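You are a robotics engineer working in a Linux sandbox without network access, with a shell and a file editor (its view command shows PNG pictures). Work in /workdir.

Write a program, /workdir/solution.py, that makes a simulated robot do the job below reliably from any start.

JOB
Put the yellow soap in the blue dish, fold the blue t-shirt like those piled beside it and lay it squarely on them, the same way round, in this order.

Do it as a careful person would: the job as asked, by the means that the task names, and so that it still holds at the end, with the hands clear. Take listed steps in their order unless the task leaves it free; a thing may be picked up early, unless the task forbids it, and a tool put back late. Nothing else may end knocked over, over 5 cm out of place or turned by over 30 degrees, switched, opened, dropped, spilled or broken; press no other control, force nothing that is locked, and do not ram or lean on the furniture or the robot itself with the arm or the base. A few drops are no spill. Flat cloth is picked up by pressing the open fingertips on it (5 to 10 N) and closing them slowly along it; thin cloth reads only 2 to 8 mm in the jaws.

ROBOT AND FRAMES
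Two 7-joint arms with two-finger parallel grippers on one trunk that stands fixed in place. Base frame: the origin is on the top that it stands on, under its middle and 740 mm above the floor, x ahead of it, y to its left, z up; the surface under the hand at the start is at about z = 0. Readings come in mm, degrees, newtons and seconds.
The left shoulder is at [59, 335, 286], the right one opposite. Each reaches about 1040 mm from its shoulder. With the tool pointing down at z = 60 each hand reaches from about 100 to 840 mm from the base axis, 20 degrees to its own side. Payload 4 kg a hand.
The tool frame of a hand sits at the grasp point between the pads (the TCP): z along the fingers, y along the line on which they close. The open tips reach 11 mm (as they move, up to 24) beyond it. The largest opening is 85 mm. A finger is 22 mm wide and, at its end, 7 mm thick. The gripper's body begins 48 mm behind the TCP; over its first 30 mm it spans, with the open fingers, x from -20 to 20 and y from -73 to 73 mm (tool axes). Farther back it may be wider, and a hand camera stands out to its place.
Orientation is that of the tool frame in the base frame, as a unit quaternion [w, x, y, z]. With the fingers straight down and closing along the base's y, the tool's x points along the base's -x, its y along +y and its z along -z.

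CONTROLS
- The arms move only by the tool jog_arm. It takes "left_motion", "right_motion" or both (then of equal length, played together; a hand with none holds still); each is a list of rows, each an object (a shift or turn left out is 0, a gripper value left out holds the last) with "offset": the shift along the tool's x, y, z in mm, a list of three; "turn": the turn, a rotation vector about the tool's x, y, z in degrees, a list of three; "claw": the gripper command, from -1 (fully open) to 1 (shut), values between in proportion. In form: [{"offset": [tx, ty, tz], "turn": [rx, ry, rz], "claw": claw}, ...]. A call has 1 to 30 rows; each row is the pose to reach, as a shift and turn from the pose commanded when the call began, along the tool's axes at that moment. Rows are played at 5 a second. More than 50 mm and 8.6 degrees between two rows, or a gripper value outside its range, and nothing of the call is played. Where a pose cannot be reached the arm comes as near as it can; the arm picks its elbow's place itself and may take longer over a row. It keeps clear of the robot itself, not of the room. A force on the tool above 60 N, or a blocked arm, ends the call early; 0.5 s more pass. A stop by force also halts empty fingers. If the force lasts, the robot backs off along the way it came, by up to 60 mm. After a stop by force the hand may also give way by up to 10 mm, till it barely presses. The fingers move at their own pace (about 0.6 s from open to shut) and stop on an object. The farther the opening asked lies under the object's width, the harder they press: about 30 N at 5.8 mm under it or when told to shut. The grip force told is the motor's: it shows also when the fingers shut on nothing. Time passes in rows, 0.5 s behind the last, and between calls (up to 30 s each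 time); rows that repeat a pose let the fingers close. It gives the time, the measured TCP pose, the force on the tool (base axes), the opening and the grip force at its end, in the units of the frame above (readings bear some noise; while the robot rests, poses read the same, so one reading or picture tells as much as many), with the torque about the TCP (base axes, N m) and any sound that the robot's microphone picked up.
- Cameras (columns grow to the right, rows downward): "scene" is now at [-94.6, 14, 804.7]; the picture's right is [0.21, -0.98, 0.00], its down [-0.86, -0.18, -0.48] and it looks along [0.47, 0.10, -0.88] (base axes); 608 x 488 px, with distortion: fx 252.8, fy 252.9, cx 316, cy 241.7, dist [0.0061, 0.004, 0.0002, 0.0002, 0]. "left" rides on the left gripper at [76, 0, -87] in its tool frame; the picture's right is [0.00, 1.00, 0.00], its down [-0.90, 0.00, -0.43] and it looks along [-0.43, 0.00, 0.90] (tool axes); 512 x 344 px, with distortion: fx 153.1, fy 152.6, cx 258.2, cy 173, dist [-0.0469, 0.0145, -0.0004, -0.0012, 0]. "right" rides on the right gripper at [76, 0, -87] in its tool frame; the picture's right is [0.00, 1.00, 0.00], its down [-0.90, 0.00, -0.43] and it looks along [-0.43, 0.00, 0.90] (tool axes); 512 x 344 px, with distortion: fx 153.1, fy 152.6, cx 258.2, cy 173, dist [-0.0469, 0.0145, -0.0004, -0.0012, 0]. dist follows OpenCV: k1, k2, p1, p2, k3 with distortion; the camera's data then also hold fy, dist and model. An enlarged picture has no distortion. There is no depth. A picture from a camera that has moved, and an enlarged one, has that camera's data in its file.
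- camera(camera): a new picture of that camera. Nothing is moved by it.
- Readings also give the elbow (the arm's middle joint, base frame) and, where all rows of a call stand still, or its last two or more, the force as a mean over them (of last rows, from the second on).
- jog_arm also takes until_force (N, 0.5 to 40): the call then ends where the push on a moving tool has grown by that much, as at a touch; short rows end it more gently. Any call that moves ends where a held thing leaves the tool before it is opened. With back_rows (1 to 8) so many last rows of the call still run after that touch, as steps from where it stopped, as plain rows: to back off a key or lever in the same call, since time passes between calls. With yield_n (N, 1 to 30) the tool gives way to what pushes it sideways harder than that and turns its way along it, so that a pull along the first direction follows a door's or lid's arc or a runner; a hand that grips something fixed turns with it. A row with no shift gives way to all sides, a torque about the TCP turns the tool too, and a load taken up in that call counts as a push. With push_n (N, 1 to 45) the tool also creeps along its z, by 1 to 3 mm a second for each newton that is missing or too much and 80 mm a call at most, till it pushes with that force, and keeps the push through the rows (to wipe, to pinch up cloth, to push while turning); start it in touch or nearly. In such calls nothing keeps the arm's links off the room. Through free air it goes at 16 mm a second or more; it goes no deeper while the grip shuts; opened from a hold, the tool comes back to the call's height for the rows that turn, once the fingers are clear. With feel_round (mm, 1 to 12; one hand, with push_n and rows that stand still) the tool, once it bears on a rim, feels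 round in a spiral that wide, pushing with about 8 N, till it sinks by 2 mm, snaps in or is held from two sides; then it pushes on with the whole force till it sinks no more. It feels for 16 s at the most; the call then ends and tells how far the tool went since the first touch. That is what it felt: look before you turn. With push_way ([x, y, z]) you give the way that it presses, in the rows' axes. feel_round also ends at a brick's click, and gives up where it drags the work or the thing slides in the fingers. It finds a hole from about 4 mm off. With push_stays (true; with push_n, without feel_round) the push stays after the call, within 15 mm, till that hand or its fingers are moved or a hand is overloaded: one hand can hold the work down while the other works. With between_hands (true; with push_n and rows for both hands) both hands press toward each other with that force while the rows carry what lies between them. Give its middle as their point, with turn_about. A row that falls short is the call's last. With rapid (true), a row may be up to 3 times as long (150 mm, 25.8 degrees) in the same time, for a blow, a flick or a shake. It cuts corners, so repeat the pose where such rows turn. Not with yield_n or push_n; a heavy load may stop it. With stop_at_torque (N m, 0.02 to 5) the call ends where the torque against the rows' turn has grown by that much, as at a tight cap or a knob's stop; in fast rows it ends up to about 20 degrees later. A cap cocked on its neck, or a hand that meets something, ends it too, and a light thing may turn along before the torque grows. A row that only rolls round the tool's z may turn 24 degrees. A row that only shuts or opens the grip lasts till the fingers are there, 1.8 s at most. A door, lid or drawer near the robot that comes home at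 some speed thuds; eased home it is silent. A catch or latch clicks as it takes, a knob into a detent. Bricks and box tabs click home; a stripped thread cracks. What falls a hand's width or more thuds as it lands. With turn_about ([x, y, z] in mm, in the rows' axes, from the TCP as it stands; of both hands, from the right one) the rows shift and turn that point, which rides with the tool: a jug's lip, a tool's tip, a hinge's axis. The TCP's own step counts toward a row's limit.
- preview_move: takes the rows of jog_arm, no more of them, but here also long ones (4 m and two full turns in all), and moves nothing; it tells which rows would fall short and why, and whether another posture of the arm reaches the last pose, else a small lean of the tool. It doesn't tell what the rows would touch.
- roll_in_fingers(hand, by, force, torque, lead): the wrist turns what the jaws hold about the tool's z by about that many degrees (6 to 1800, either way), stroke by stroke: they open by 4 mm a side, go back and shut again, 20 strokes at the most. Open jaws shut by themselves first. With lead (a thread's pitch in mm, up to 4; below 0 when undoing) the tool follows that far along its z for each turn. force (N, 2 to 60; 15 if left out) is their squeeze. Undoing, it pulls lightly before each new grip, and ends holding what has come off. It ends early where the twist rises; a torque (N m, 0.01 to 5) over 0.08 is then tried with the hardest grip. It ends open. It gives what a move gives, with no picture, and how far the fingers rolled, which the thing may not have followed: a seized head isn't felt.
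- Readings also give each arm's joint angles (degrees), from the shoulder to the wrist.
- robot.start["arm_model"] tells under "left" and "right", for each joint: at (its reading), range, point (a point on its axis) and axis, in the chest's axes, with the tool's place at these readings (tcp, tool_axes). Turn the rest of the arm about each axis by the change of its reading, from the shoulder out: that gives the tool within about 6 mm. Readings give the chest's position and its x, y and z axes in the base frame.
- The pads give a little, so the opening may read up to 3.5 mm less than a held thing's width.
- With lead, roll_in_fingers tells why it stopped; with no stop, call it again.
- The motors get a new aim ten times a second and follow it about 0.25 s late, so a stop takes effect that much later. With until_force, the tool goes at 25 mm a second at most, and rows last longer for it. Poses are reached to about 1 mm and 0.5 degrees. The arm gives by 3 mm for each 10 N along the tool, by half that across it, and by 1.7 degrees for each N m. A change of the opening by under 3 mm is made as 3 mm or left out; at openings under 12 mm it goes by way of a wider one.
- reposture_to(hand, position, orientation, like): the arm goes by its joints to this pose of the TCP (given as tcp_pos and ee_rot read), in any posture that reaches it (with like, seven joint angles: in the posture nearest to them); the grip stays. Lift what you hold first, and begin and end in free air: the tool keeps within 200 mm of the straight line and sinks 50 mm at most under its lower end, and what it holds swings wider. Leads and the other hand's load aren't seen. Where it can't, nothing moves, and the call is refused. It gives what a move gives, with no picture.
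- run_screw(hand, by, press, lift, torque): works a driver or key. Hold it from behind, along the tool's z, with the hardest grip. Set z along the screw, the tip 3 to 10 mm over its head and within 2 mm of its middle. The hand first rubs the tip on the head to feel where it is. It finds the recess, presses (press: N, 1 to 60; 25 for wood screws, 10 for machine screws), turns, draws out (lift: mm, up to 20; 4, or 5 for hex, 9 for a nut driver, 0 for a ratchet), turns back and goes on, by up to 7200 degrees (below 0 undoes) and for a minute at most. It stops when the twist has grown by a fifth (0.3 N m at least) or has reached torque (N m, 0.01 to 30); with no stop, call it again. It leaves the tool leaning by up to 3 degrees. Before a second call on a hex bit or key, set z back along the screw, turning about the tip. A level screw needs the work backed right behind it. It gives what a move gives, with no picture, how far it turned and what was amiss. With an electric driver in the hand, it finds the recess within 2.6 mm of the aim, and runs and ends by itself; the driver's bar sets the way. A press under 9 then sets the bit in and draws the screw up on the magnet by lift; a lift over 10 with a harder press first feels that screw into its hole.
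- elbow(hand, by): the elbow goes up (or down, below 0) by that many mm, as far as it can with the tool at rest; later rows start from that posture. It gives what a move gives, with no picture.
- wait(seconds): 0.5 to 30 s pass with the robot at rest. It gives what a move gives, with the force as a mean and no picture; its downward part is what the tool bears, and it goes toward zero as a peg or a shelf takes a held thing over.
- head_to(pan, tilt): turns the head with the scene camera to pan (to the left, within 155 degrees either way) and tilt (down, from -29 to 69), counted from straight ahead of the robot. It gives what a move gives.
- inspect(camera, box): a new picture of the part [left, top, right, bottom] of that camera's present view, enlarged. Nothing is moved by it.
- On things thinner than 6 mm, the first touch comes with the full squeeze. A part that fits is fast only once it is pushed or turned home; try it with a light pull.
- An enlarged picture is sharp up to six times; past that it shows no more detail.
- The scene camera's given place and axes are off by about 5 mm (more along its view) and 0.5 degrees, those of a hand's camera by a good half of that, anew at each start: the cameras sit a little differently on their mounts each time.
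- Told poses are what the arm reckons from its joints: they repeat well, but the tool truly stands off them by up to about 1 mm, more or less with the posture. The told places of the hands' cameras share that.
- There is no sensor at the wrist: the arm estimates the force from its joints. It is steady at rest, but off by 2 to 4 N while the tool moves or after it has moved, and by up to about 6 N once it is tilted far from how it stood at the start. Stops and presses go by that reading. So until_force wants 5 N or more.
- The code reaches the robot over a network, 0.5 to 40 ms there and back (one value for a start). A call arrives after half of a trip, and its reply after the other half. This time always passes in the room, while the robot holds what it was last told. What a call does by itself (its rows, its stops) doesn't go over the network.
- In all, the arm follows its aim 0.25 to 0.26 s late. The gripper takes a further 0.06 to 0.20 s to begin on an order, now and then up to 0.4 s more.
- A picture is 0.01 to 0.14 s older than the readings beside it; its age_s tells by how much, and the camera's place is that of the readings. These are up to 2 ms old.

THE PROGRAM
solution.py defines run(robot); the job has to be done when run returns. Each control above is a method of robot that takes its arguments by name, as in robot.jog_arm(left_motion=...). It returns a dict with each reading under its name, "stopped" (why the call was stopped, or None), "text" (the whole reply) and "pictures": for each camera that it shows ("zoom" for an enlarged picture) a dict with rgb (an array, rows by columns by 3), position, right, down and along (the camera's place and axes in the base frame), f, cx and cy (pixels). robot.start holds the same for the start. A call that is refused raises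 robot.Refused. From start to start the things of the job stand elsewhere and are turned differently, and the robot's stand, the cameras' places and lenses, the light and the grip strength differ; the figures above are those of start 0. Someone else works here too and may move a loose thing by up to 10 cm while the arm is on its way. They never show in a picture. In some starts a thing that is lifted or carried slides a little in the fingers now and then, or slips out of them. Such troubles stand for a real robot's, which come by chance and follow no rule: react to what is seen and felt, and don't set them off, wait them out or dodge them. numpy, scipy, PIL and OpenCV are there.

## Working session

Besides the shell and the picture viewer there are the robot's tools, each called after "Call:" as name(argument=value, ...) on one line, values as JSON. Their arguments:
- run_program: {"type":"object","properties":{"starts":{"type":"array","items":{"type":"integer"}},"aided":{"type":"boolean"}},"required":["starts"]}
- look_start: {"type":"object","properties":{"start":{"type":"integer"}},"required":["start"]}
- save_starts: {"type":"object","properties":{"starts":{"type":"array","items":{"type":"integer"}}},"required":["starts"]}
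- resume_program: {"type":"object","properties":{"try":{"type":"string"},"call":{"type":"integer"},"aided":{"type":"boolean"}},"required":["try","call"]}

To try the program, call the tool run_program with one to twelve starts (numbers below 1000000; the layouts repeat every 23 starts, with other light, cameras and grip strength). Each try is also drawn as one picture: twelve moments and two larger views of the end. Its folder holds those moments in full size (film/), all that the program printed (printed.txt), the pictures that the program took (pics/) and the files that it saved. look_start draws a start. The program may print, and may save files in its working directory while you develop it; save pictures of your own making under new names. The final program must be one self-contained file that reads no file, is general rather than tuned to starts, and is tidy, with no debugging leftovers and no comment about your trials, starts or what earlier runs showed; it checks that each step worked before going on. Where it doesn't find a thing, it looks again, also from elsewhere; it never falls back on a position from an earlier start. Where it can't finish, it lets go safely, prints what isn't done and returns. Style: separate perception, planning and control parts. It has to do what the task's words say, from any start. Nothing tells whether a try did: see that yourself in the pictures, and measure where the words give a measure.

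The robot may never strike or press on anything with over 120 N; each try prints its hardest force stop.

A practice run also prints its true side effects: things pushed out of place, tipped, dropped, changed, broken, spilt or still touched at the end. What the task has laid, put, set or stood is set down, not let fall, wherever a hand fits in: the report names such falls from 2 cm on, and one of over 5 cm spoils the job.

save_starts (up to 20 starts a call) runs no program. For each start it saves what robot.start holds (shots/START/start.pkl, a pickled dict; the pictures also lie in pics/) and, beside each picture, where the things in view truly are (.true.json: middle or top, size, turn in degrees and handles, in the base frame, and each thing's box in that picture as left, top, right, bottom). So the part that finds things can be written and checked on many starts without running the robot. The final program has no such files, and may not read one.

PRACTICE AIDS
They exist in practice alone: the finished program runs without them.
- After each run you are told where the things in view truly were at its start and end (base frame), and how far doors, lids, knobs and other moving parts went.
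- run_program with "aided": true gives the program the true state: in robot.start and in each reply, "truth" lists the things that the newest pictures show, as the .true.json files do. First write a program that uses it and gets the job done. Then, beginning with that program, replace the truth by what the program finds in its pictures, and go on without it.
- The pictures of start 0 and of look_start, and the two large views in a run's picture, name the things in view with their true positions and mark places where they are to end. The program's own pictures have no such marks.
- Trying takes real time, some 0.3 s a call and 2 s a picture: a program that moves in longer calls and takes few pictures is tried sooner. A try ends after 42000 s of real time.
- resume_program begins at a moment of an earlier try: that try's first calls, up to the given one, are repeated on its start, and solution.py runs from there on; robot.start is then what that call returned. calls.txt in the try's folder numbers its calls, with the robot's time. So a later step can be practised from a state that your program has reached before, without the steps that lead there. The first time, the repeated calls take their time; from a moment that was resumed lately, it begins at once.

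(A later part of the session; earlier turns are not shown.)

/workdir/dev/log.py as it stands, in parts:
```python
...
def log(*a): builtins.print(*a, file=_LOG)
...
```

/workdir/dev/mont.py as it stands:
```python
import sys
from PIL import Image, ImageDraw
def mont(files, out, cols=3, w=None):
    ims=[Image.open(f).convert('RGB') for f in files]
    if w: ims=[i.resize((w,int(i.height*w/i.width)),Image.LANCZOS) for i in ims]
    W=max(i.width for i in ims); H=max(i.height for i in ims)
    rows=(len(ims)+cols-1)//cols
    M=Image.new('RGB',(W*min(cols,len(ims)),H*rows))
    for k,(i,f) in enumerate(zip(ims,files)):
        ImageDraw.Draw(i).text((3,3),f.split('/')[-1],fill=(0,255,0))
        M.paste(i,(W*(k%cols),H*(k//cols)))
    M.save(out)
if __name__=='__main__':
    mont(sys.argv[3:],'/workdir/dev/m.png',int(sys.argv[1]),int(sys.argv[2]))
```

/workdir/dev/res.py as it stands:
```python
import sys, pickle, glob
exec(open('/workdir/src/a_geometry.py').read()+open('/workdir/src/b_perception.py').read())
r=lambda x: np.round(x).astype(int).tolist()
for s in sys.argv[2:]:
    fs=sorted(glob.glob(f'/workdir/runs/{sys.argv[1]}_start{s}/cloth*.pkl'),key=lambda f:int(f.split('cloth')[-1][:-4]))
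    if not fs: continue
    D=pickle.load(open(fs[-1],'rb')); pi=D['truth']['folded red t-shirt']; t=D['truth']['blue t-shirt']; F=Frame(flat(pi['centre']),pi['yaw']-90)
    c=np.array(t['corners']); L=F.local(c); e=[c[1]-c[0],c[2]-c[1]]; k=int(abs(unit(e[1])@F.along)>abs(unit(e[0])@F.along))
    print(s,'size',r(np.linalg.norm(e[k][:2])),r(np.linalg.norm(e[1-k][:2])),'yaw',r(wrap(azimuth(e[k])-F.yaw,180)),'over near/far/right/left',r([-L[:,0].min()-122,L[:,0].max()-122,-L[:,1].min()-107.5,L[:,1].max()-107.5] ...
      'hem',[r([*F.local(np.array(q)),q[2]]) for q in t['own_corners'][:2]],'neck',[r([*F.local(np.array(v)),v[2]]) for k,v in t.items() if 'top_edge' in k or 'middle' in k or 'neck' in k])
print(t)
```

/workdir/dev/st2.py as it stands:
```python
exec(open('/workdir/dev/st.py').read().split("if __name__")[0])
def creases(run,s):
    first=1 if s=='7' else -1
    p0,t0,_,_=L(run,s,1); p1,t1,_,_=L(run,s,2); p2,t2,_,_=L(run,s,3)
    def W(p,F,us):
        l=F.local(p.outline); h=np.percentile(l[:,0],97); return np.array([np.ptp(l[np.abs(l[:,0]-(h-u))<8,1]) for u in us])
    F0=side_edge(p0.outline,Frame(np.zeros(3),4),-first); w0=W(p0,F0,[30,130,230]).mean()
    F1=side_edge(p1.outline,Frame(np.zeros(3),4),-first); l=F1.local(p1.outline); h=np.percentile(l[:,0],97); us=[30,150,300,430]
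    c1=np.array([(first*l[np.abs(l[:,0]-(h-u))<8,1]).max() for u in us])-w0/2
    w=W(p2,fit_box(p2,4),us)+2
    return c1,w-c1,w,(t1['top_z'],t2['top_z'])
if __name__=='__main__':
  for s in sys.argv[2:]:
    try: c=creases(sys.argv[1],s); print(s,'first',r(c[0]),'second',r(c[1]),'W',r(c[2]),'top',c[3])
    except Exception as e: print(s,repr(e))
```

Call:
run_program(starts=[0,1,2,3,4,5,6,7,8,9,10,11], aided=true)

```text
start 0: the program ran to its end; ended at 295 s after 115 calls; force stops 0; side effects: none; picture: runs/016_start0/film.png
truly, at the start (base frame, mm): yellow soap middle [492.0, 411.0, 15.0], turned 65.0 degrees; stain soap dish top [495.0, 570.0, 4.0], turned 90.0 degrees; blue t-shirt middle [301.0, 69.0, 2.0], its own corners (two of the hem, then the upper outer ends) [[547.0, 269.0, 2.0], [573.0, -94.0, 3.0], [193.0, -213.0, 3.0], [155.0, 334.0, 3.0]], the middle of its top edge [78.0, 54.0, 2.0], 100% lying open; blue dish middle [495.0, 570.0, 11.0], turned 90.0 degrees; folded red t-shirt middle [199.0, 526.0, 31.0], turned 95.0 degrees; folded white t-shirt middle [197.0, 531.0, 10.0], turned 92.0 degrees
truly, at the end (base frame, mm): yellow soap middle [494.0, 570.0, 19.0], turned -180.0 degrees; stain soap dish top [495.0, 570.0, 4.0], turned 90.0 degrees; blue t-shirt middle [208.0, 530.0, 54.0], its own corners (two of the hem, then the upper outer ends) [[91.0, 462.0, 46.0], [97.0, 598.0, 48.0], [158.0, 500.0, 54.0], [164.0, 555.0, 47.0]], the middle of its top edge [83.0, 513.0, 43.0], 29% lying open; blue dish middle [495.0, 570.0, 11.0], turned 90.0 degrees; folded red t-shirt middle [199.0, 526.0, 31.0], turned 95.0 degrees; folded white t-shirt middle [197.0, 531.0, 10.0], turned 92.0 degrees

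start 1: the program ran to its end; ended at 299 s after 124 calls; force stops 0; side effects: none; picture: runs/016_start1/film.png
truly, at the start (base frame, mm): yellow soap middle [456.0, 457.0, 15.0], turned 105.0 degrees; stain soap dish top [495.0, 570.0, 4.0], turned 90.0 degrees; blue t-shirt middle [301.0, 69.0, 2.0], its own corners (two of the hem, then the upper outer ends) [[547.0, 269.0, 2.0], [573.0, -94.0, 3.0], [193.0, -213.0, 3.0], [155.0, 334.0, 3.0]], the middle of its top edge [78.0, 54.0, 2.0], 100% lying open; blue dish middle [495.0, 570.0, 11.0], turned 90.0 degrees; folded red t-shirt middle [231.0, 545.0, 31.0], turned 98.0 degrees; folded white t-shirt middle [228.0, 548.0, 10.0], turned 96.0 degrees
truly, at the end (base frame, mm): yellow soap middle [494.0, 572.0, 19.0], turned -180.0 degrees; stain soap dish top [495.0, 570.0, 4.0], turned 90.0 degrees; blue t-shirt middle [243.0, 551.0, 54.0], its own corners (two of the hem, then the upper outer ends) [[144.0, 468.0, 50.0], [136.0, 595.0, 54.0], [215.0, 503.0, 64.0], [186.0, 585.0, 50.0]], the middle of its top edge [121.0, 529.0, 43.0], 29% lying open; folded red t-shirt middle [231.0, 545.0, 31.0], turned 98.0 degrees; blue dish middle [495.0, 570.0, 11.0], turned 90.0 degrees; folded white t-shirt middle [228.0, 548.0, 10.0], turned 96.0 degrees

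start 2: the program ran to its end; ended at 288 s after 112 calls; force stops 0; side effects: none; picture: runs/016_start2/film.png
truly, at the start (base frame, mm): yellow soap middle [479.0, 376.0, 15.0], turned 100.0 degrees; stain soap dish top [495.0, 570.0, 4.0], turned 90.0 degrees; blue t-shirt middle [301.0, 69.0, 2.0], its own corners (two of the hem, then the upper outer ends) [[547.0, 269.0, 2.0], [573.0, -94.0, 3.0], [193.0, -213.0, 3.0], [155.0, 334.0, 3.0]], the middle of its top edge [78.0, 54.0, 2.0], 100% lying open; blue dish middle [495.0, 570.0, 11.0], turned 90.0 degrees; folded red t-shirt middle [266.0, 541.0, 31.0], turned 76.0 degrees; folded white t-shirt middle [270.0, 552.0, 10.0], turned 73.0 degrees
truly, at the end (base frame, mm): yellow soap middle [494.0, 567.0, 19.0], turned 180.0 degrees; stain soap dish top [495.0, 570.0, 4.0], turned 90.0 degrees; blue t-shirt middle [267.0, 538.0, 54.0], its own corners (two of the hem, then the upper outer ends) [[145.0, 509.0, 46.0], [183.0, 623.0, 55.0], [215.0, 516.0, 61.0], [213.0, 585.0, 48.0]], the middle of its top edge [147.0, 563.0, 40.0], 29% lying open; folded red t-shirt middle [266.0, 541.0, 31.0], turned 76.0 degrees; folded white t-shirt middle [270.0, 552.0, 10.0], turned 73.0 degrees; blue dish middle [495.0, 570.0, 11.0], turned 90.0 degrees

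start 3: the program ran to its end; ended at 294 s after 115 calls; force stops 0; side effects: none; picture: runs/016_start3/film.png
truly, at the start (base frame, mm): yellow soap middle [528.0, 432.0, 15.0], turned 123.0 degrees; stain soap dish top [495.0, 570.0, 4.0], turned 90.0 degrees; blue t-shirt middle [301.0, 69.0, 2.0], its own corners (two of the hem, then the upper outer ends) [[547.0, 269.0, 2.0], [573.0, -94.0, 3.0], [193.0, -213.0, 3.0], [155.0, 334.0, 3.0]], the middle of its top edge [78.0, 54.0, 2.0], 100% lying open; blue dish middle [495.0, 570.0, 11.0], turned 90.0 degrees; folded red t-shirt middle [265.0, 534.0, 31.0], turned 68.0 degrees; folded white t-shirt middle [269.0, 538.0, 10.0], turned 66.0 degrees
truly, at the end (base frame, mm): yellow soap middle [492.0, 570.0, 19.0], turned 180.0 degrees; stain soap dish top [493.0, 570.0, 4.0], turned 90.0 degrees; blue t-shirt middle [271.0, 534.0, 53.0], its own corners (two of the hem, then the upper outer ends) [[129.0, 495.0, 47.0], [211.0, 647.0, 47.0], [208.0, 520.0, 54.0], [248.0, 579.0, 47.0]], the middle of its top edge [151.0, 580.0, 42.0], 30% lying open; folded red t-shirt middle [265.0, 534.0, 31.0], turned 68.0 degrees; folded white t-shirt middle [269.0, 538.0, 10.0], turned 66.0 degrees; blue dish middle [493.0, 570.0, 11.0], turned 90.0 degrees

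start 4: the program ran to its end; ended at 295 s after 124 calls; force stops 0; side effects: none; picture: runs/016_start4/film.png
truly, at the start (base frame, mm): yellow soap middle [401.0, 341.0, 15.0], turned 95.0 degrees; stain soap dish top [495.0, 570.0, 4.0], turned 90.0 degrees; blue t-shirt middle [301.0, 69.0, 2.0], its own corners (two of the hem, then the upper outer ends) [[547.0, 270.0, 2.0], [573.0, -94.0, 3.0], [194.0, -213.0, 3.0], [155.0, 334.0, 3.0]], the middle of its top edge [78.0, 54.0, 2.0], 100% lying open; blue dish middle [495.0, 570.0, 11.0], turned 90.0 degrees; folded red t-shirt middle [231.0, 537.0, 31.0], turned 82.0 degrees; folded white t-shirt middle [234.0, 552.0, 10.0], turned 79.0 degrees
truly, at the end (base frame, mm): yellow soap middle [502.0, 567.0, 19.0], turned 180.0 degrees; stain soap dish top [498.0, 570.0, 4.0], turned 90.0 degrees; blue t-shirt middle [237.0, 535.0, 54.0], its own corners (two of the hem, then the upper outer ends) [[115.0, 484.0, 47.0], [169.0, 606.0, 47.0], [174.0, 516.0, 57.0], [190.0, 567.0, 55.0]], the middle of its top edge [108.0, 535.0, 39.0], 30% lying open; folded red t-shirt middle [231.0, 537.0, 31.0], turned 82.0 degrees; blue dish middle [498.0, 570.0, 11.0], turned 90.0 degrees; folded white t-shirt middle [234.0, 552.0, 10.0], turned 79.0 degrees

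start 5: the program ran to its end; ended at 293 s after 115 calls; force stops 0; side effects: none; picture: runs/016_start5/film.png
truly, at the start (base frame, mm): yellow soap middle [496.0, 413.0, 15.0], turned 75.0 degrees; stain soap dish top [495.0, 570.0, 4.0], turned 90.0 degrees; blue t-shirt middle [301.0, 69.0, 2.0], its own corners (two of the hem, then the upper outer ends) [[547.0, 270.0, 2.0], [573.0, -94.0, 3.0], [194.0, -213.0, 3.0], [155.0, 334.0, 3.0]], the middle of its top edge [78.0, 54.0, 2.0], 100% lying open; folded red t-shirt middle [248.0, 542.0, 31.0], turned 122.0 degrees; blue dish middle [495.0, 570.0, 11.0], turned 90.0 degrees; folded white t-shirt middle [246.0, 550.0, 10.0], turned 119.0 degrees
truly, at the end (base frame, mm): yellow soap middle [495.0, 568.0, 19.0], turned -180.0 degrees; stain soap dish top [495.0, 570.0, 4.0], turned 90.0 degrees; blue t-shirt middle [272.0, 542.0, 53.0], its own corners (two of the hem, then the upper outer ends) [[236.0, 415.0, 46.0], [145.0, 545.0, 50.0], [231.0, 489.0, 50.0], [216.0, 553.0, 48.0]], the middle of its top edge [196.0, 445.0, 43.0], 29% lying open; folded red t-shirt middle [248.0, 542.0, 31.0], turned 122.0 degrees; blue dish middle [495.0, 570.0, 11.0], turned 90.0 degrees; folded white t-shirt middle [246.0, 550.0, 10.0], turned 119.0 degrees

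start 6: the program ran to its end; ended at 286 s after 114 calls; force stops 0; side effects: none; picture: runs/016_start6/film.png
truly, at the start (base frame, mm): yellow soap middle [500.0, 337.0, 15.0], turned 95.0 degrees; stain soap dish top [495.0, 570.0, 4.0], turned 90.0 degrees; blue t-shirt middle [301.0, 69.0, 2.0], its own corners (two of the hem, then the upper outer ends) [[547.0, 270.0, 2.0], [573.0, -94.0, 3.0], [194.0, -213.0, 3.0], [155.0, 334.0, 3.0]], the middle of its top edge [78.0, 54.0, 2.0], 100% lying open; blue dish middle [495.0, 570.0, 11.0], turned 90.0 degrees; folded red t-shirt middle [268.0, 514.0, 31.0], turned 75.0 degrees; folded white t-shirt middle [272.0, 524.0, 10.0], turned 72.0 degrees
truly, at the end (base frame, mm): yellow soap middle [499.0, 568.0, 19.0], turned -180.0 degrees; stain soap dish top [497.0, 570.0, 4.0], turned 90.0 degrees; blue t-shirt middle [271.0, 514.0, 55.0], its own corners (two of the hem, then the upper outer ends) [[149.0, 459.0, 47.0], [198.0, 619.0, 43.0], [207.0, 518.0, 59.0], [223.0, 557.0, 47.0]], the middle of its top edge [154.0, 547.0, 42.0], 30% lying open; folded red t-shirt middle [268.0, 514.0, 31.0], turned 75.0 degrees; folded white t-shirt middle [272.0, 524.0, 10.0], turned 72.0 degrees; blue dish middle [497.0, 570.0, 11.0], turned 90.0 degrees

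start 7: the program ran to its end; ended at 99 s after 46 calls; force stops 0; side effects: kid tee is still touched; picture: runs/016_start7/film.png
truly, at the start (base frame, mm): yellow soap middle [417.0, 294.0, 15.0], turned 83.0 degrees; stain soap dish top [495.0, 470.0, 4.0], turned 90.0 degrees; blue t-shirt middle [301.0, -31.0, 2.0], its own corners (two of the hem, then the upper outer ends) [[547.0, 169.0, 2.0], [573.0, -194.0, 3.0], [193.0, -313.0, 3.0], [155.0, 234.0, 3.0]], the middle of its top edge [78.0, -46.0, 2.0], 100% lying open; blue dish middle [495.0, 470.0, 11.0], turned 90.0 degrees; folded red t-shirt middle [263.0, 469.0, 31.0], turned 83.0 degrees; folded white t-shirt middle [266.0, 483.0, 10.0], turned 81.0 degrees
truly, at the end (base frame, mm): yellow soap middle [495.0, 469.0, 19.0], turned -180.0 degrees; stain soap dish top [495.0, 470.0, 4.0], turned 90.0 degrees; blue t-shirt middle [307.0, 10.0, 2.0], its own corners (two of the hem, then the upper outer ends) [[546.0, 203.0, 7.0], [586.0, -140.0, 3.0], [212.0, -277.0, 2.0], [155.0, 263.0, 1.0]], the middle of its top edge [85.0, -15.0, 2.0], 100% lying open; folded red t-shirt middle [263.0, 469.0, 31.0], turned 83.0 degrees; folded white t-shirt middle [266.0, 483.0, 10.0], turned 81.0 degrees; blue dish middle [495.0, 470.0, 11.0], turned 90.0 degrees

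start 8: the program ran to its end; ended at 296 s after 114 calls; force stops 0; side effects: none; picture: runs/016_start8/film.png
truly, at the start (base frame, mm): yellow soap middle [451.0, 337.0, 15.0], turned 118.0 degrees; stain soap dish top [495.0, 570.0, 4.0], turned 90.0 degrees; blue t-shirt middle [301.0, 69.0, 2.0], its own corners (two of the hem, then the upper outer ends) [[547.0, 269.0, 2.0], [573.0, -94.0, 3.0], [193.0, -213.0, 3.0], [155.0, 334.0, 3.0]], the middle of its top edge [78.0, 54.0, 2.0], 100% lying open; folded red t-shirt middle [261.0, 531.0, 31.0], turned 104.0 degrees; blue dish middle [495.0, 570.0, 11.0], turned 90.0 degrees; folded white t-shirt middle [259.0, 533.0, 10.0], turned 101.0 degrees
truly, at the end (base frame, mm): yellow soap middle [496.0, 568.0, 19.0], turned -180.0 degrees; stain soap dish top [495.0, 570.0, 4.0], turned 90.0 degrees; blue t-shirt middle [272.0, 530.0, 54.0], its own corners (two of the hem, then the upper outer ends) [[196.0, 429.0, 47.0], [168.0, 553.0, 48.0], [233.0, 479.0, 66.0], [211.0, 551.0, 54.0]], the middle of its top edge [150.0, 486.0, 42.0], 29% lying open; folded red t-shirt middle [261.0, 531.0, 31.0], turned 104.0 degrees; folded white t-shirt middle [259.0, 533.0, 10.0], turned 101.0 degrees; blue dish middle [495.0, 570.0, 11.0], turned 90.0 degrees

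start 9: the program ran to its end; ended at 290 s after 115 calls; force stops 0; side effects: none; picture: runs/016_start9/film.png
truly, at the start (base frame, mm): yellow soap middle [403.0, 355.0, 15.0], turned 93.0 degrees; stain soap dish top [495.0, 570.0, 4.0], turned 90.0 degrees; blue t-shirt middle [301.0, 69.0, 2.0], its own corners (two of the hem, then the upper outer ends) [[547.0, 270.0, 2.0], [573.0, -94.0, 3.0], [194.0, -213.0, 3.0], [155.0, 334.0, 3.0]], the middle of its top edge [78.0, 54.0, 2.0], 100% lying open; blue dish middle [495.0, 570.0, 11.0], turned 90.0 degrees; folded red t-shirt middle [249.0, 512.0, 31.0], turned 86.0 degrees; folded white t-shirt middle [251.0, 524.0, 10.0], turned 84.0 degrees
truly, at the end (base frame, mm): yellow soap middle [496.0, 569.0, 19.0], turned -179.0 degrees; stain soap dish top [495.0, 570.0, 4.0], turned 90.0 degrees; blue t-shirt middle [253.0, 508.0, 54.0], its own corners (two of the hem, then the upper outer ends) [[142.0, 434.0, 47.0], [163.0, 603.0, 47.0], [192.0, 475.0, 67.0], [196.0, 538.0, 52.0]], the middle of its top edge [123.0, 506.0, 37.0], 31% lying open; folded red t-shirt middle [249.0, 512.0, 31.0], turned 86.0 degrees; folded white t-shirt middle [251.0, 524.0, 10.0], turned 84.0 degrees; blue dish middle [495.0, 570.0, 11.0], turned 90.0 degrees

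start 10: the program ran to its end; ended at 297 s after 124 calls; force stops 0; side effects: none; picture: runs/016_start10/film.png
truly, at the start (base frame, mm): yellow soap middle [436.0, 415.0, 15.0], turned 83.0 degrees; stain soap dish top [495.0, 570.0, 4.0], turned 90.0 degrees; blue t-shirt middle [301.0, 69.0, 2.0], its own corners (two of the hem, then the upper outer ends) [[547.0, 270.0, 2.0], [573.0, -94.0, 3.0], [194.0, -213.0, 3.0], [155.0, 334.0, 3.0]], the middle of its top edge [78.0, 54.0, 2.0], 100% lying open; blue dish middle [495.0, 570.0, 11.0], turned 90.0 degrees; folded red t-shirt middle [210.0, 531.0, 31.0], turned 91.0 degrees; folded white t-shirt middle [212.0, 539.0, 10.0], turned 88.0 degrees
truly, at the end (base frame, mm): yellow soap middle [503.0, 569.0, 19.0], turned -179.0 degrees; stain soap dish top [499.0, 570.0, 4.0], turned 90.0 degrees; blue t-shirt middle [216.0, 540.0, 53.0], its own corners (two of the hem, then the upper outer ends) [[106.0, 428.0, 58.0], [125.0, 611.0, 52.0], [175.0, 512.0, 56.0], [151.0, 566.0, 47.0]], the middle of its top edge [88.0, 556.0, 39.0], 32% lying open; blue dish middle [499.0, 570.0, 11.0], turned 90.0 degrees; folded red t-shirt middle [210.0, 531.0, 31.0], turned 91.0 degrees; folded white t-shirt middle [212.0, 539.0, 10.0], turned 88.0 degrees

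start 11: the program ran to its end; ended at 295 s after 115 calls; force stops 0; side effects: none; picture: runs/016_start11/film.png
truly, at the start (base frame, mm): yellow soap middle [480.0, 402.0, 15.0], turned 113.0 degrees; stain soap dish top [495.0, 570.0, 4.0], turned 90.0 degrees; blue t-shirt middle [301.0, 69.0, 2.0], its own corners (two of the hem, then the upper outer ends) [[547.0, 269.0, 2.0], [573.0, -94.0, 3.0], [193.0, -213.0, 3.0], [155.0, 334.0, 3.0]], the middle of its top edge [78.0, 54.0, 2.0], 100% lying open; folded red t-shirt middle [252.0, 528.0, 31.0], turned 95.0 degrees; folded white t-shirt middle [250.0, 533.0, 10.0], turned 92.0 degrees; blue dish middle [495.0, 570.0, 11.0], turned 90.0 degrees
truly, at the end (base frame, mm): yellow soap middle [496.0, 569.0, 19.0], turned -180.0 degrees; stain soap dish top [495.0, 570.0, 4.0], turned 90.0 degrees; blue t-shirt middle [265.0, 530.0, 54.0], its own corners (two of the hem, then the upper outer ends) [[153.0, 452.0, 47.0], [152.0, 597.0, 46.0], [210.0, 493.0, 60.0], [229.0, 554.0, 48.0]], the middle of its top edge [139.0, 516.0, 43.0], 29% lying open; folded red t-shirt middle [252.0, 528.0, 31.0], turned 95.0 degrees; folded white t-shirt middle [250.0, 533.0, 10.0], turned 92.0 degrees; blue dish middle [495.0, 570.0, 11.0], turned 90.0 degrees
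```

```bash
cd /workdir; cat > dev/grips.sh <<'EOF'
r=$1; shift; for s in $@; do echo -n "$r/$s: "; grep push_n /workdir/runs/${r}_start$s/log.txt | grep "L\[.*R\[" | sed -E 's/.*L\[([0-9-]+),[^w]*w=([0-9.]+) g=([0-9.]+) R\[([0-9-]+),[^w]*w=([0-9.]+) g=([0-9.]+).*/L\1:\2(\3) R\4:\5(\6) |/' | tr '\n' ' '; echo; done
EOF
A="0 1 2 3 4 5 6 8 9 10 11"; sh dev/grips.sh 016 $A 7; python dev/res.py 016 $A | head -11;  python dev/st2.py 016 $A; tail -22 runs/016_start7/log.txt | cut -c1-250; python dev/cl.py 016 4 380 170 -1 $A
```

```text
016/0: L223:3.2(6.2) R554:4.0(29.3) | L539:4.0(29.3) R198:4.0(8.4) | L530:7.6(13.5) R536:8.3(28.9) | L355:7.2(14.7) R343:7.6(28.2) | 
016/1: L196:3.6(4.8) R554:4.8(6.9) | L538:4.8(5.1) R168:2.4(39.5) | L531:6.8(11.7) R535:4.8(40.1) | L363:7.2(36.8) R349:7.2(17.1) | 
016/2: L222:4.3(6.8) R555:4.1(4.1) | L536:4.1(6.0) R197:4.1(11.6) | L529:7.2(14.3) R538:8.4(14.6) | L353:6.7(13.5) R341:7.2(15.3) | 
016/3: L225:2.4(39.7) R558:4.8(7.4) | L540:4.8(11.0) R195:4.4(5.5) | L533:4.4(39.7) R541:6.8(12.0) | L362:6.8(34.7) R355:8.0(17.0) | 
016/4: L223:3.7(4.4) R558:4.8(5.5) | L540:4.1(26.9) R197:3.1(6.9) | L532:7.1(14.3) R542:7.1(14.4) | L363:8.2(12.5) R355:8.8(15.5) | 
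016/5: L221:5.6(4.2) R550:4.0(21.1) | L532:5.2(4.0) R198:4.0(21.3) | L527:7.2(19.4) R533:7.2(8.8) | L350:7.6(18.6) R337:8.4(17.2) | 
016/6: L222:4.8(4.1) R552:4.0(3.2) | L533:4.8(7.9) R194:4.0(3.3) | L527:6.8(9.6) R536:6.4(8.2) | L352:6.8(12.8) R340:7.2(13.8) | 
016/8: L224:4.1(21.9) R556:4.3(3.7) | L539:4.1(3.0) R196:2.4(21.6) | L529:3.6(22.3) R539:7.7(10.6) | L361:7.7(17.2) R355:7.7(19.6) | 
016/9: L223:4.9(6.7) R556:4.2(25.6) | L546:5.3(6.8) R205:2.3(25.6) | L536:4.2(25.9) R543:7.2(13.0) | L363:6.8(12.4) R358:8.4(11.9) | 
016/10: L225:3.1(3.9) R556:4.4(5.1) | L538:3.6(36.9) R198:4.4(6.3) | L532:5.2(9.1) R538:7.1(13.9) | L361:6.3(30.7) R354:7.6(15.6) | 
016/11: L196:4.4(6.4) R557:4.8(6.9) | L539:5.2(7.9) R168:2.0(29.3) | L531:4.0(30.0) R541:3.6(30.0) | L366:8.0(26.6) R354:8.8(12.1) | 
016/7: L539:3.0(3.8) R155:1.5(27.4) | 
0 size 215 215 yaw 0 over near/far/right/left [-18, 0, -3, 3] top 76.0 hem [[-113, -54, 46], [-95, 81, 48]] neck [[-117, -3, 43]]
1 size 221 217 yaw 5 over near/far/right/left [-21, 4, 0, 2] top 80.0 hem [[-97, -64, 50], [-87, 63, 54]] neck [[-111, -1, 43]]
2 size 217 189 yaw 6 over near/far/right/left [-12, -9, 12, -1] top 76.0 hem [[-110, -60, 46], [-100, 59, 55]] neck [[-121, -7, 40]]
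3 size 223 202 yaw 0 over near/far/right/left [-8, -4, -4, -2] top 74.0 hem [[-111, -87, 47], [-92, 85, 47]] neck [[-123, 0, 42]]
4 size 214 204 yaw 6 over near/far/right/left [0, -14, 13, -3] top 76.0 hem [[-107, -69, 47], [-71, 60, 47]] neck [[-122, -19, 39]]
5 size 231 214 yaw 12 over near/far/right/left [-18, 24, 28, -8] top 78.0 hem [[-77, -101, 46], [-86, 57, 50]] neck [[-96, -55, 43]]
6 size 219 195 yaw 3 over near/far/right/left [-12, -8, 3, 6] top 77.0 hem [[-101, -84, 47], [-95, 83, 43]] neck [[-119, 2, 42]]
8 size 223 207 yaw 5 over near/far/right/left [-7, -3, 11, -11] top 75.0 hem [[-88, -83, 47], [-85, 44, 48]] neck [[-119, -17, 42]]
9 size 228 217 yaw 4 over near/far/right/left [-4, -6, 10, -8] top 74.0 hem [[-101, -85, 47], [-92, 85, 47]] neck [[-125, -15, 37]]
10 size 210 196 yaw 7 over near/far/right/left [-21, -4, 14, 21] top 75.0 hem [[-106, -101, 58], [-84, 81, 52]] neck [[-122, 27, 39]]
11 size 220 209 yaw -2 over near/far/right/left [-13, 6, -4, 4] top 74.0 hem [[-105, -67, 47], [-94, 77, 46]] neck [[-114, -2, 43]]
0 first [106, 109, 112, 115] second [105, 104, 101, 101] W [211, 213, 213, 215] top (24.0, 30.0)
1 first [102, 106, 110, 110] second [105, 104, 101, 105] W [207, 210, 211, 215] top (21.0, 24.0)
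2 first [109, 111, 112, 114] second [97, 97, 97, 97] W [206, 208, 209, 211] top (23.0, 31.0)
3 first [106, 106, 108, 107] second [104, 105, 103, 103] W [211, 211, 211, 210] top (28.0, 34.0)
4 first [110, 112, 114, 112] second [102, 102, 99, 103] W [212, 214, 213, 215] top (34.0, 31.0)
5 first [103, 106, 106, 104] second [108, 107, 105, 108] W [211, 213, 211, 212] top (31.0, 33.0)
6 first [110, 107, 105, 101] second [105, 105, 104, 105] W [215, 213, 209, 206] top (35.0, 30.0)
8 first [102, 102, 101, 95] second [103, 103, 102, 111] W [205, 206, 203, 205] top (32.0, 29.0)
9 first [103, 105, 108, 109] second [106, 104, 101, 106] W [208, 209, 209, 215] top (21.0, 29.0)
10 first [106, 109, 110, 110] second [107, 104, 103, 107] W [214, 213, 213, 217] top (21.0, 24.0)
11 first [104, 105, 108, 108] second [108, 108, 106, 108] W [212, 213, 214, 217] top (18.0, 26.0)
    try: _run(Spy(robot))
         ~~~~^^^^^^^^^^^^
  File "solution.py", line 1103, in run
    job.fold_and_pile()
    ~~~~~~~~~~~~~~~~~^^
  File "solution.py", line 1097, in fold_and_pile
    self.lay_on_pile(self.turn_packet(self.fold_hem(self.fold_sides())))
                                                    ~~~~~~~~~~~~~~~^^
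  File "solution.py", line 1045, in fold_sides
    cloth = self.fold_side(cloth, first, flap, np.array([0, first * 10 - neck[1], 0.0]))
  File "solution.py", line 1053, in fold_side
    folded = self.rig.move_cloth(plan_side_fold(wing, side, flap, drag))
  File "solution.py", line 887, in move_cloth
    self.carry(stage(paths, 'carry'))
    ~~~~~~~~~~^^^^^^^^^^^^^^^^^^^^^^^
  File "solution.py", line 1161, in carry
    _carry(self, paths)
    ~~~~~~^^^^^^^^^^^^^
  File "solution.py", line 896, in carry
    raise Failure(stopped)
<run_path>.Failure: a pose was out of reach
```

View /workdir/dev/m.png

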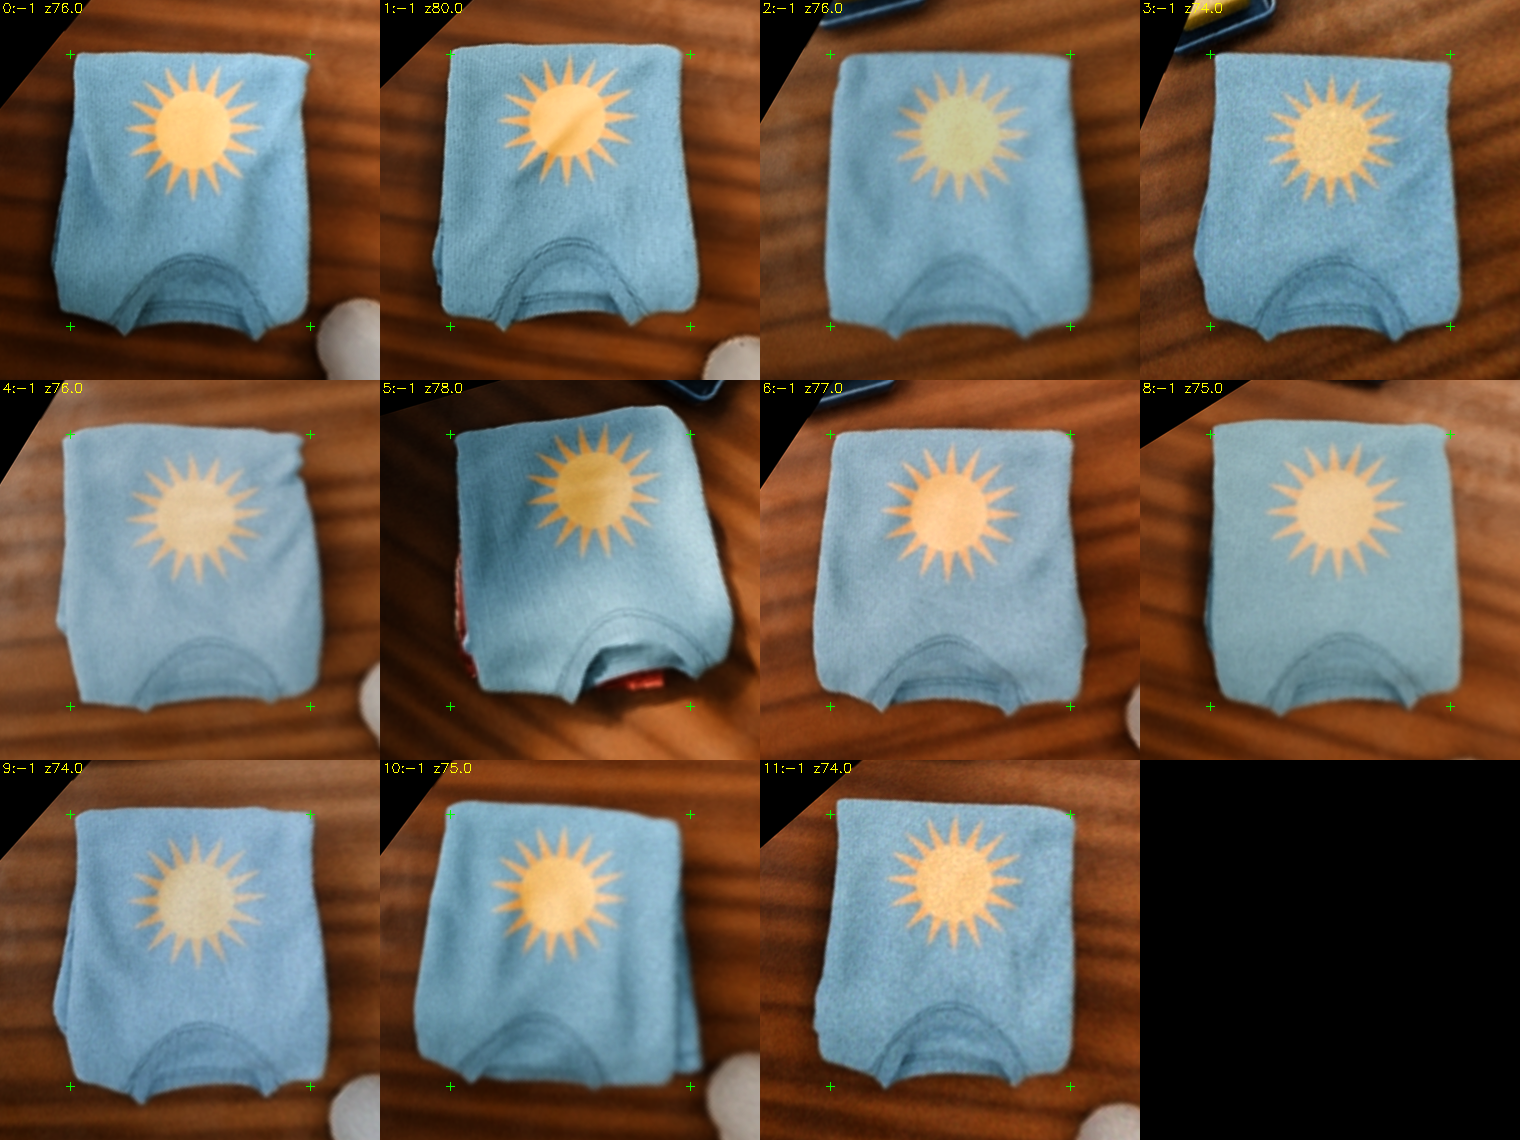

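```bash
cd /workdir; for s in 0 5 8 10 4 1; do echo "== $s"; grep SAMPLE runs/016_start$s/log.txt | sed 's/SAMPLE //; s/, /,/g'; done; grep -B3 Traceback runs/016_start7/log.txt | cut -c1-400
```

```text
== 0
l00 256.2 tips [-134,69,292] [-134,-69,292] neck [-171,-23,84] own [-172,-61,75] [-139,60,78] [-162,-32,155] [-132,26,158]
l01 256.9 tips [-135,69,292] [-135,-70,290] neck [-168,-21,82] own [-164,-58,73] [-137,62,77] [-163,-30,153] [-131,27,158]
l02 257.8 tips [-135,70,293] [-135,-69,292] neck [-161,-24,83] own [-159,-60,74] [-128,61,78] [-158,-30,153] [-126,26,160]
l03 258.6 tips [-135,69,293] [-135,-70,291] neck [-158,-24,83] own [-156,-60,73] [-128,61,78] [-158,-30,153] [-125,26,159]
l04 259.3 tips [-135,69,291] [-135,-70,291] neck [-161,-25,82] own [-160,-61,73] [-129,60,77] [-158,-31,152] [-127,25,158]
l05 264.0 tips [97,69,60] [97,-68,65] neck [-113,-12,44] own [-109,-63,47] [-95,72,49] [-40,-28,54] [-31,26,47]
== 5
l00 256.6 tips [-135,69,283] [-129,-70,282] neck [-166,-17,61] own [-140,-74,60] [-140,64,70] [-141,-18,129] [-143,38,150]
l01 258.1 tips [-134,70,287] [-133,-70,287] neck [-146,-17,63] own [-131,-74,64] [-131,63,74] [-135,-18,133] [-137,37,153]
l02 258.9 tips [-133,69,287] [-134,-69,287] neck [-142,-17,63] own [-130,-73,64] [-126,63,74] [-133,-19,133] [-134,37,153]
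l03 259.7 tips [-133,68,288] [-133,-70,287] neck [-143,-17,64] own [-129,-75,64] [-126,62,74] [-132,-19,133] [-134,37,154]
l04 260.5 tips [-133,69,286] [-134,-69,287] neck [-143,-17,63] own [-131,-74,64] [-126,63,73] [-132,-19,133] [-133,37,152]
l05 264.1 tips [94,69,58] [95,-72,65] neck [-110,-37,43] own [-89,-95,47] [-87,62,50] [-50,-31,52] [-27,30,48]
== 8
l00 259.6 tips [-130,68,293] [-129,-69,281] neck [-163,-2,59] own [-138,-62,64] [-138,38,92] [-154,-39,142] [-136,42,141]
l01 261.3 tips [-135,68,293] [-135,-68,285] neck [-144,-5,58] own [-127,-65,67] [-128,37,92] [-149,-40,142] [-129,39,141]
l02 262.1 tips [-134,68,293] [-135,-69,285] neck [-145,-4,59] own [-127,-65,67] [-126,37,93] [-149,-40,142] [-128,39,141]
l03 262.9 tips [-133,69,293] [-133,-68,285] neck [-144,-6,59] own [-126,-65,67] [-126,37,92] [-149,-41,142] [-127,39,141]
l04 263.6 tips [-135,68,293] [-134,-69,286] neck [-147,-8,59] own [-129,-67,68] [-128,35,92] [-151,-43,143] [-130,36,141]
l05 267.0 tips [98,68,58] [91,-67,65] neck [-123,-18,38] own [-90,-85,47] [-89,36,48] [-42,-47,67] [-47,26,55]
== 10
l00 248.0 tips [0,71,211] [0,-71,207] neck [30,4,2] own [31,-46,7] [29,49,7] [-9,-43,81] [11,55,84]
l01 249.2 tips [0,71,291] [0,-71,288] neck [1,4,67] own [17,-67,77] [23,56,83] [-10,-43,162] [10,51,157]
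l02 252.1 tips [0,71,289] [0,-71,288] neck [-8,3,65] own [8,-71,75] [15,57,80] [-14,-42,161] [4,47,151]
l03 256.2 tips [-135,70,291] [-135,-71,287] neck [-161,-4,70] own [-147,-83,73] [-122,58,82] [-157,-40,162] [-134,29,135]
l04 257.1 tips [-134,71,290] [-134,-71,288] neck [-151,-7,70] own [-137,-83,74] [-115,58,81] [-150,-41,162] [-129,25,134]
l05 258.6 tips [-134,70,290] [-134,-71,287] neck [-154,-6,70] own [-142,-82,73] [-119,58,81] [-153,-40,161] [-131,26,134]
l06 259.7 tips [-134,70,251] [-134,-71,248] neck [-157,-5,31] own [-143,-83,33] [-121,56,42] [-154,-40,122] [-134,25,93]
l07 261.5 tips [-96,71,228] [-95,-70,228] neck [-140,9,9] own [-129,-102,17] [-116,61,43] [-101,-26,89] [-99,27,64]
l08 263.2 tips [-58,71,201] [-59,-71,200] neck [-137,10,4] own [-123,-106,10] [-114,63,43] [-89,-23,66] [-84,26,49]
l09 264.2 tips [-19,71,169] [-20,-71,169] neck [-139,13,3] own [-126,-111,16] [-115,66,44] [-86,-24,63] [-84,26,47]
l10 266.0 tips [95,71,59] [95,-70,64] neck [-124,13,40] own [-103,-112,59] [-88,69,53] [-35,-28,57] [-61,26,47]
== 4
l00 248.0 tips [0,72,214] [0,-72,208] neck [32,-17,2] own [27,-41,6] [23,56,17] [-7,-45,71] [6,40,76]
l01 249.3 tips [0,72,295] [0,-72,288] neck [0,-17,65] own [13,-53,77] [17,56,97] [-11,-39,146] [4,39,155]
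l02 252.2 tips [0,72,292] [0,-72,289] neck [-6,-21,64] own [10,-58,76] [10,55,95] [-15,-37,143] [6,34,152]
l03 256.1 tips [-134,73,293] [-135,-70,288] neck [-167,-24,67] own [-156,-61,73] [-133,61,95] [-166,-32,143] [-135,24,146]
l04 257.7 tips [-136,73,294] [-135,-72,288] neck [-157,-24,67] own [-148,-62,73] [-125,58,96] [-161,-31,143] [-129,23,147]
l05 258.5 tips [-136,73,294] [-135,-73,288] neck [-155,-23,66] own [-147,-61,72] [-123,59,96] [-160,-32,142] [-127,24,147]
l06 259.4 tips [-135,72,254] [-135,-72,248] neck [-152,-24,26] own [-144,-63,33] [-120,59,56] [-158,-31,101] [-125,23,107]
l07 260.7 tips [-96,72,232] [-97,-73,228] neck [-133,-21,8] own [-135,-71,23] [-102,59,43] [-117,-34,82] [-94,22,81]
l08 261.9 tips [-57,72,203] [-59,-72,200] neck [-128,-19,3] own [-138,-70,25] [-99,60,48] [-100,-31,62] [-76,20,60]
l09 263.6 tips [-19,73,170] [-22,-72,169] neck [-130,-18,3] own [-138,-69,30] [-94,60,47] [-96,-30,56] [-70,18,55]
l10 265.4 tips [100,71,59] [92,-72,64] neck [-124,-24,40] own [-109,-74,47] [-74,55,48] [-54,-33,57] [-46,20,55]
== 1
l00 249.7 tips [0,69,206] [0,-69,207] neck [26,7,2] own [34,-28,3] [26,48,6] [-9,-38,78] [6,61,84]
l01 251.1 tips [0,69,285] [0,-69,287] neck [-3,7,65] own [19,-51,72] [13,50,83] [-12,-40,158] [4,57,159]
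l02 254.0 tips [0,68,285] [0,-68,288] neck [-8,5,65] own [12,-53,72] [11,49,82] [-15,-42,159] [3,54,155]
l03 257.9 tips [-133,69,285] [-134,-68,284] neck [-160,9,65] own [-140,-40,65] [-134,55,82] [-162,-37,160] [-135,50,147]
l04 259.4 tips [-134,68,285] [-133,-69,288] neck [-150,1,67] own [-129,-47,68] [-127,51,82] [-156,-42,161] [-132,46,147]
l05 260.2 tips [-133,68,286] [-133,-68,288] neck [-149,3,67] own [-127,-45,69] [-124,53,83] [-154,-41,162] [-129,47,148]
l06 261.3 tips [-133,68,245] [-133,-68,246] neck [-146,3,26] own [-128,-48,30] [-123,52,43] [-155,-41,120] [-128,47,107]
l07 263.4 tips [-95,68,225] [-97,-68,227] neck [-132,8,7] own [-123,-55,27] [-122,53,40] [-125,-37,98] [-110,46,86]
l08 265.1 tips [-59,68,196] [-57,-68,199] neck [-131,9,4] own [-123,-55,26] [-121,54,40] [-104,-37,80] [-91,44,68]
l09 266.2 tips [-20,67,165] [-20,-69,168] neck [-139,9,6] own [-126,-54,27] [-122,55,42] [-90,-36,70] [-80,43,56]
l10 268.1 tips [93,68,59] [96,-67,66] neck [-117,5,43] own [-100,-59,50] [-87,59,56] [-27,-38,66] [-39,44,52]
44 jog t=94.9 real=554 L[536, 166, 27] F[-2, 1, 0] w=40.3 g=0.1 R[164, 243, 26] F[0, 0, -2] w=39.9 g=0.0 
45 jog t=97.9 real=1025 L[539, 148, 26] F[-2, 4, 7] w=3.0 g=3.8 R[155, 229, 26] F[-1, 1, 6] w=1.5 g=27.4 push_n 
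46 jog t=99.0 real=1199 L[536, 202, 30] F[-1, -1, -1] w=3.0 g=3.1 R[151, 269, 28] F[1, 1, -2] w=1.5 g=27.5  right hand out of reach, approached as far as the arm can: row 3 (row 3: the arm would meet the robot's body; short by 10.0 mm and 0.0 degrees)
Traceback (most recent call last):
```

```bash
cd /workdir; python dev/mont.py 6 260 runs/016_start10/v_l*.png runs/016_start10/v_l10.png runs/016_start5/v_l*.png runs/016_start0/v_l*.png
```

```text
(no output)
```

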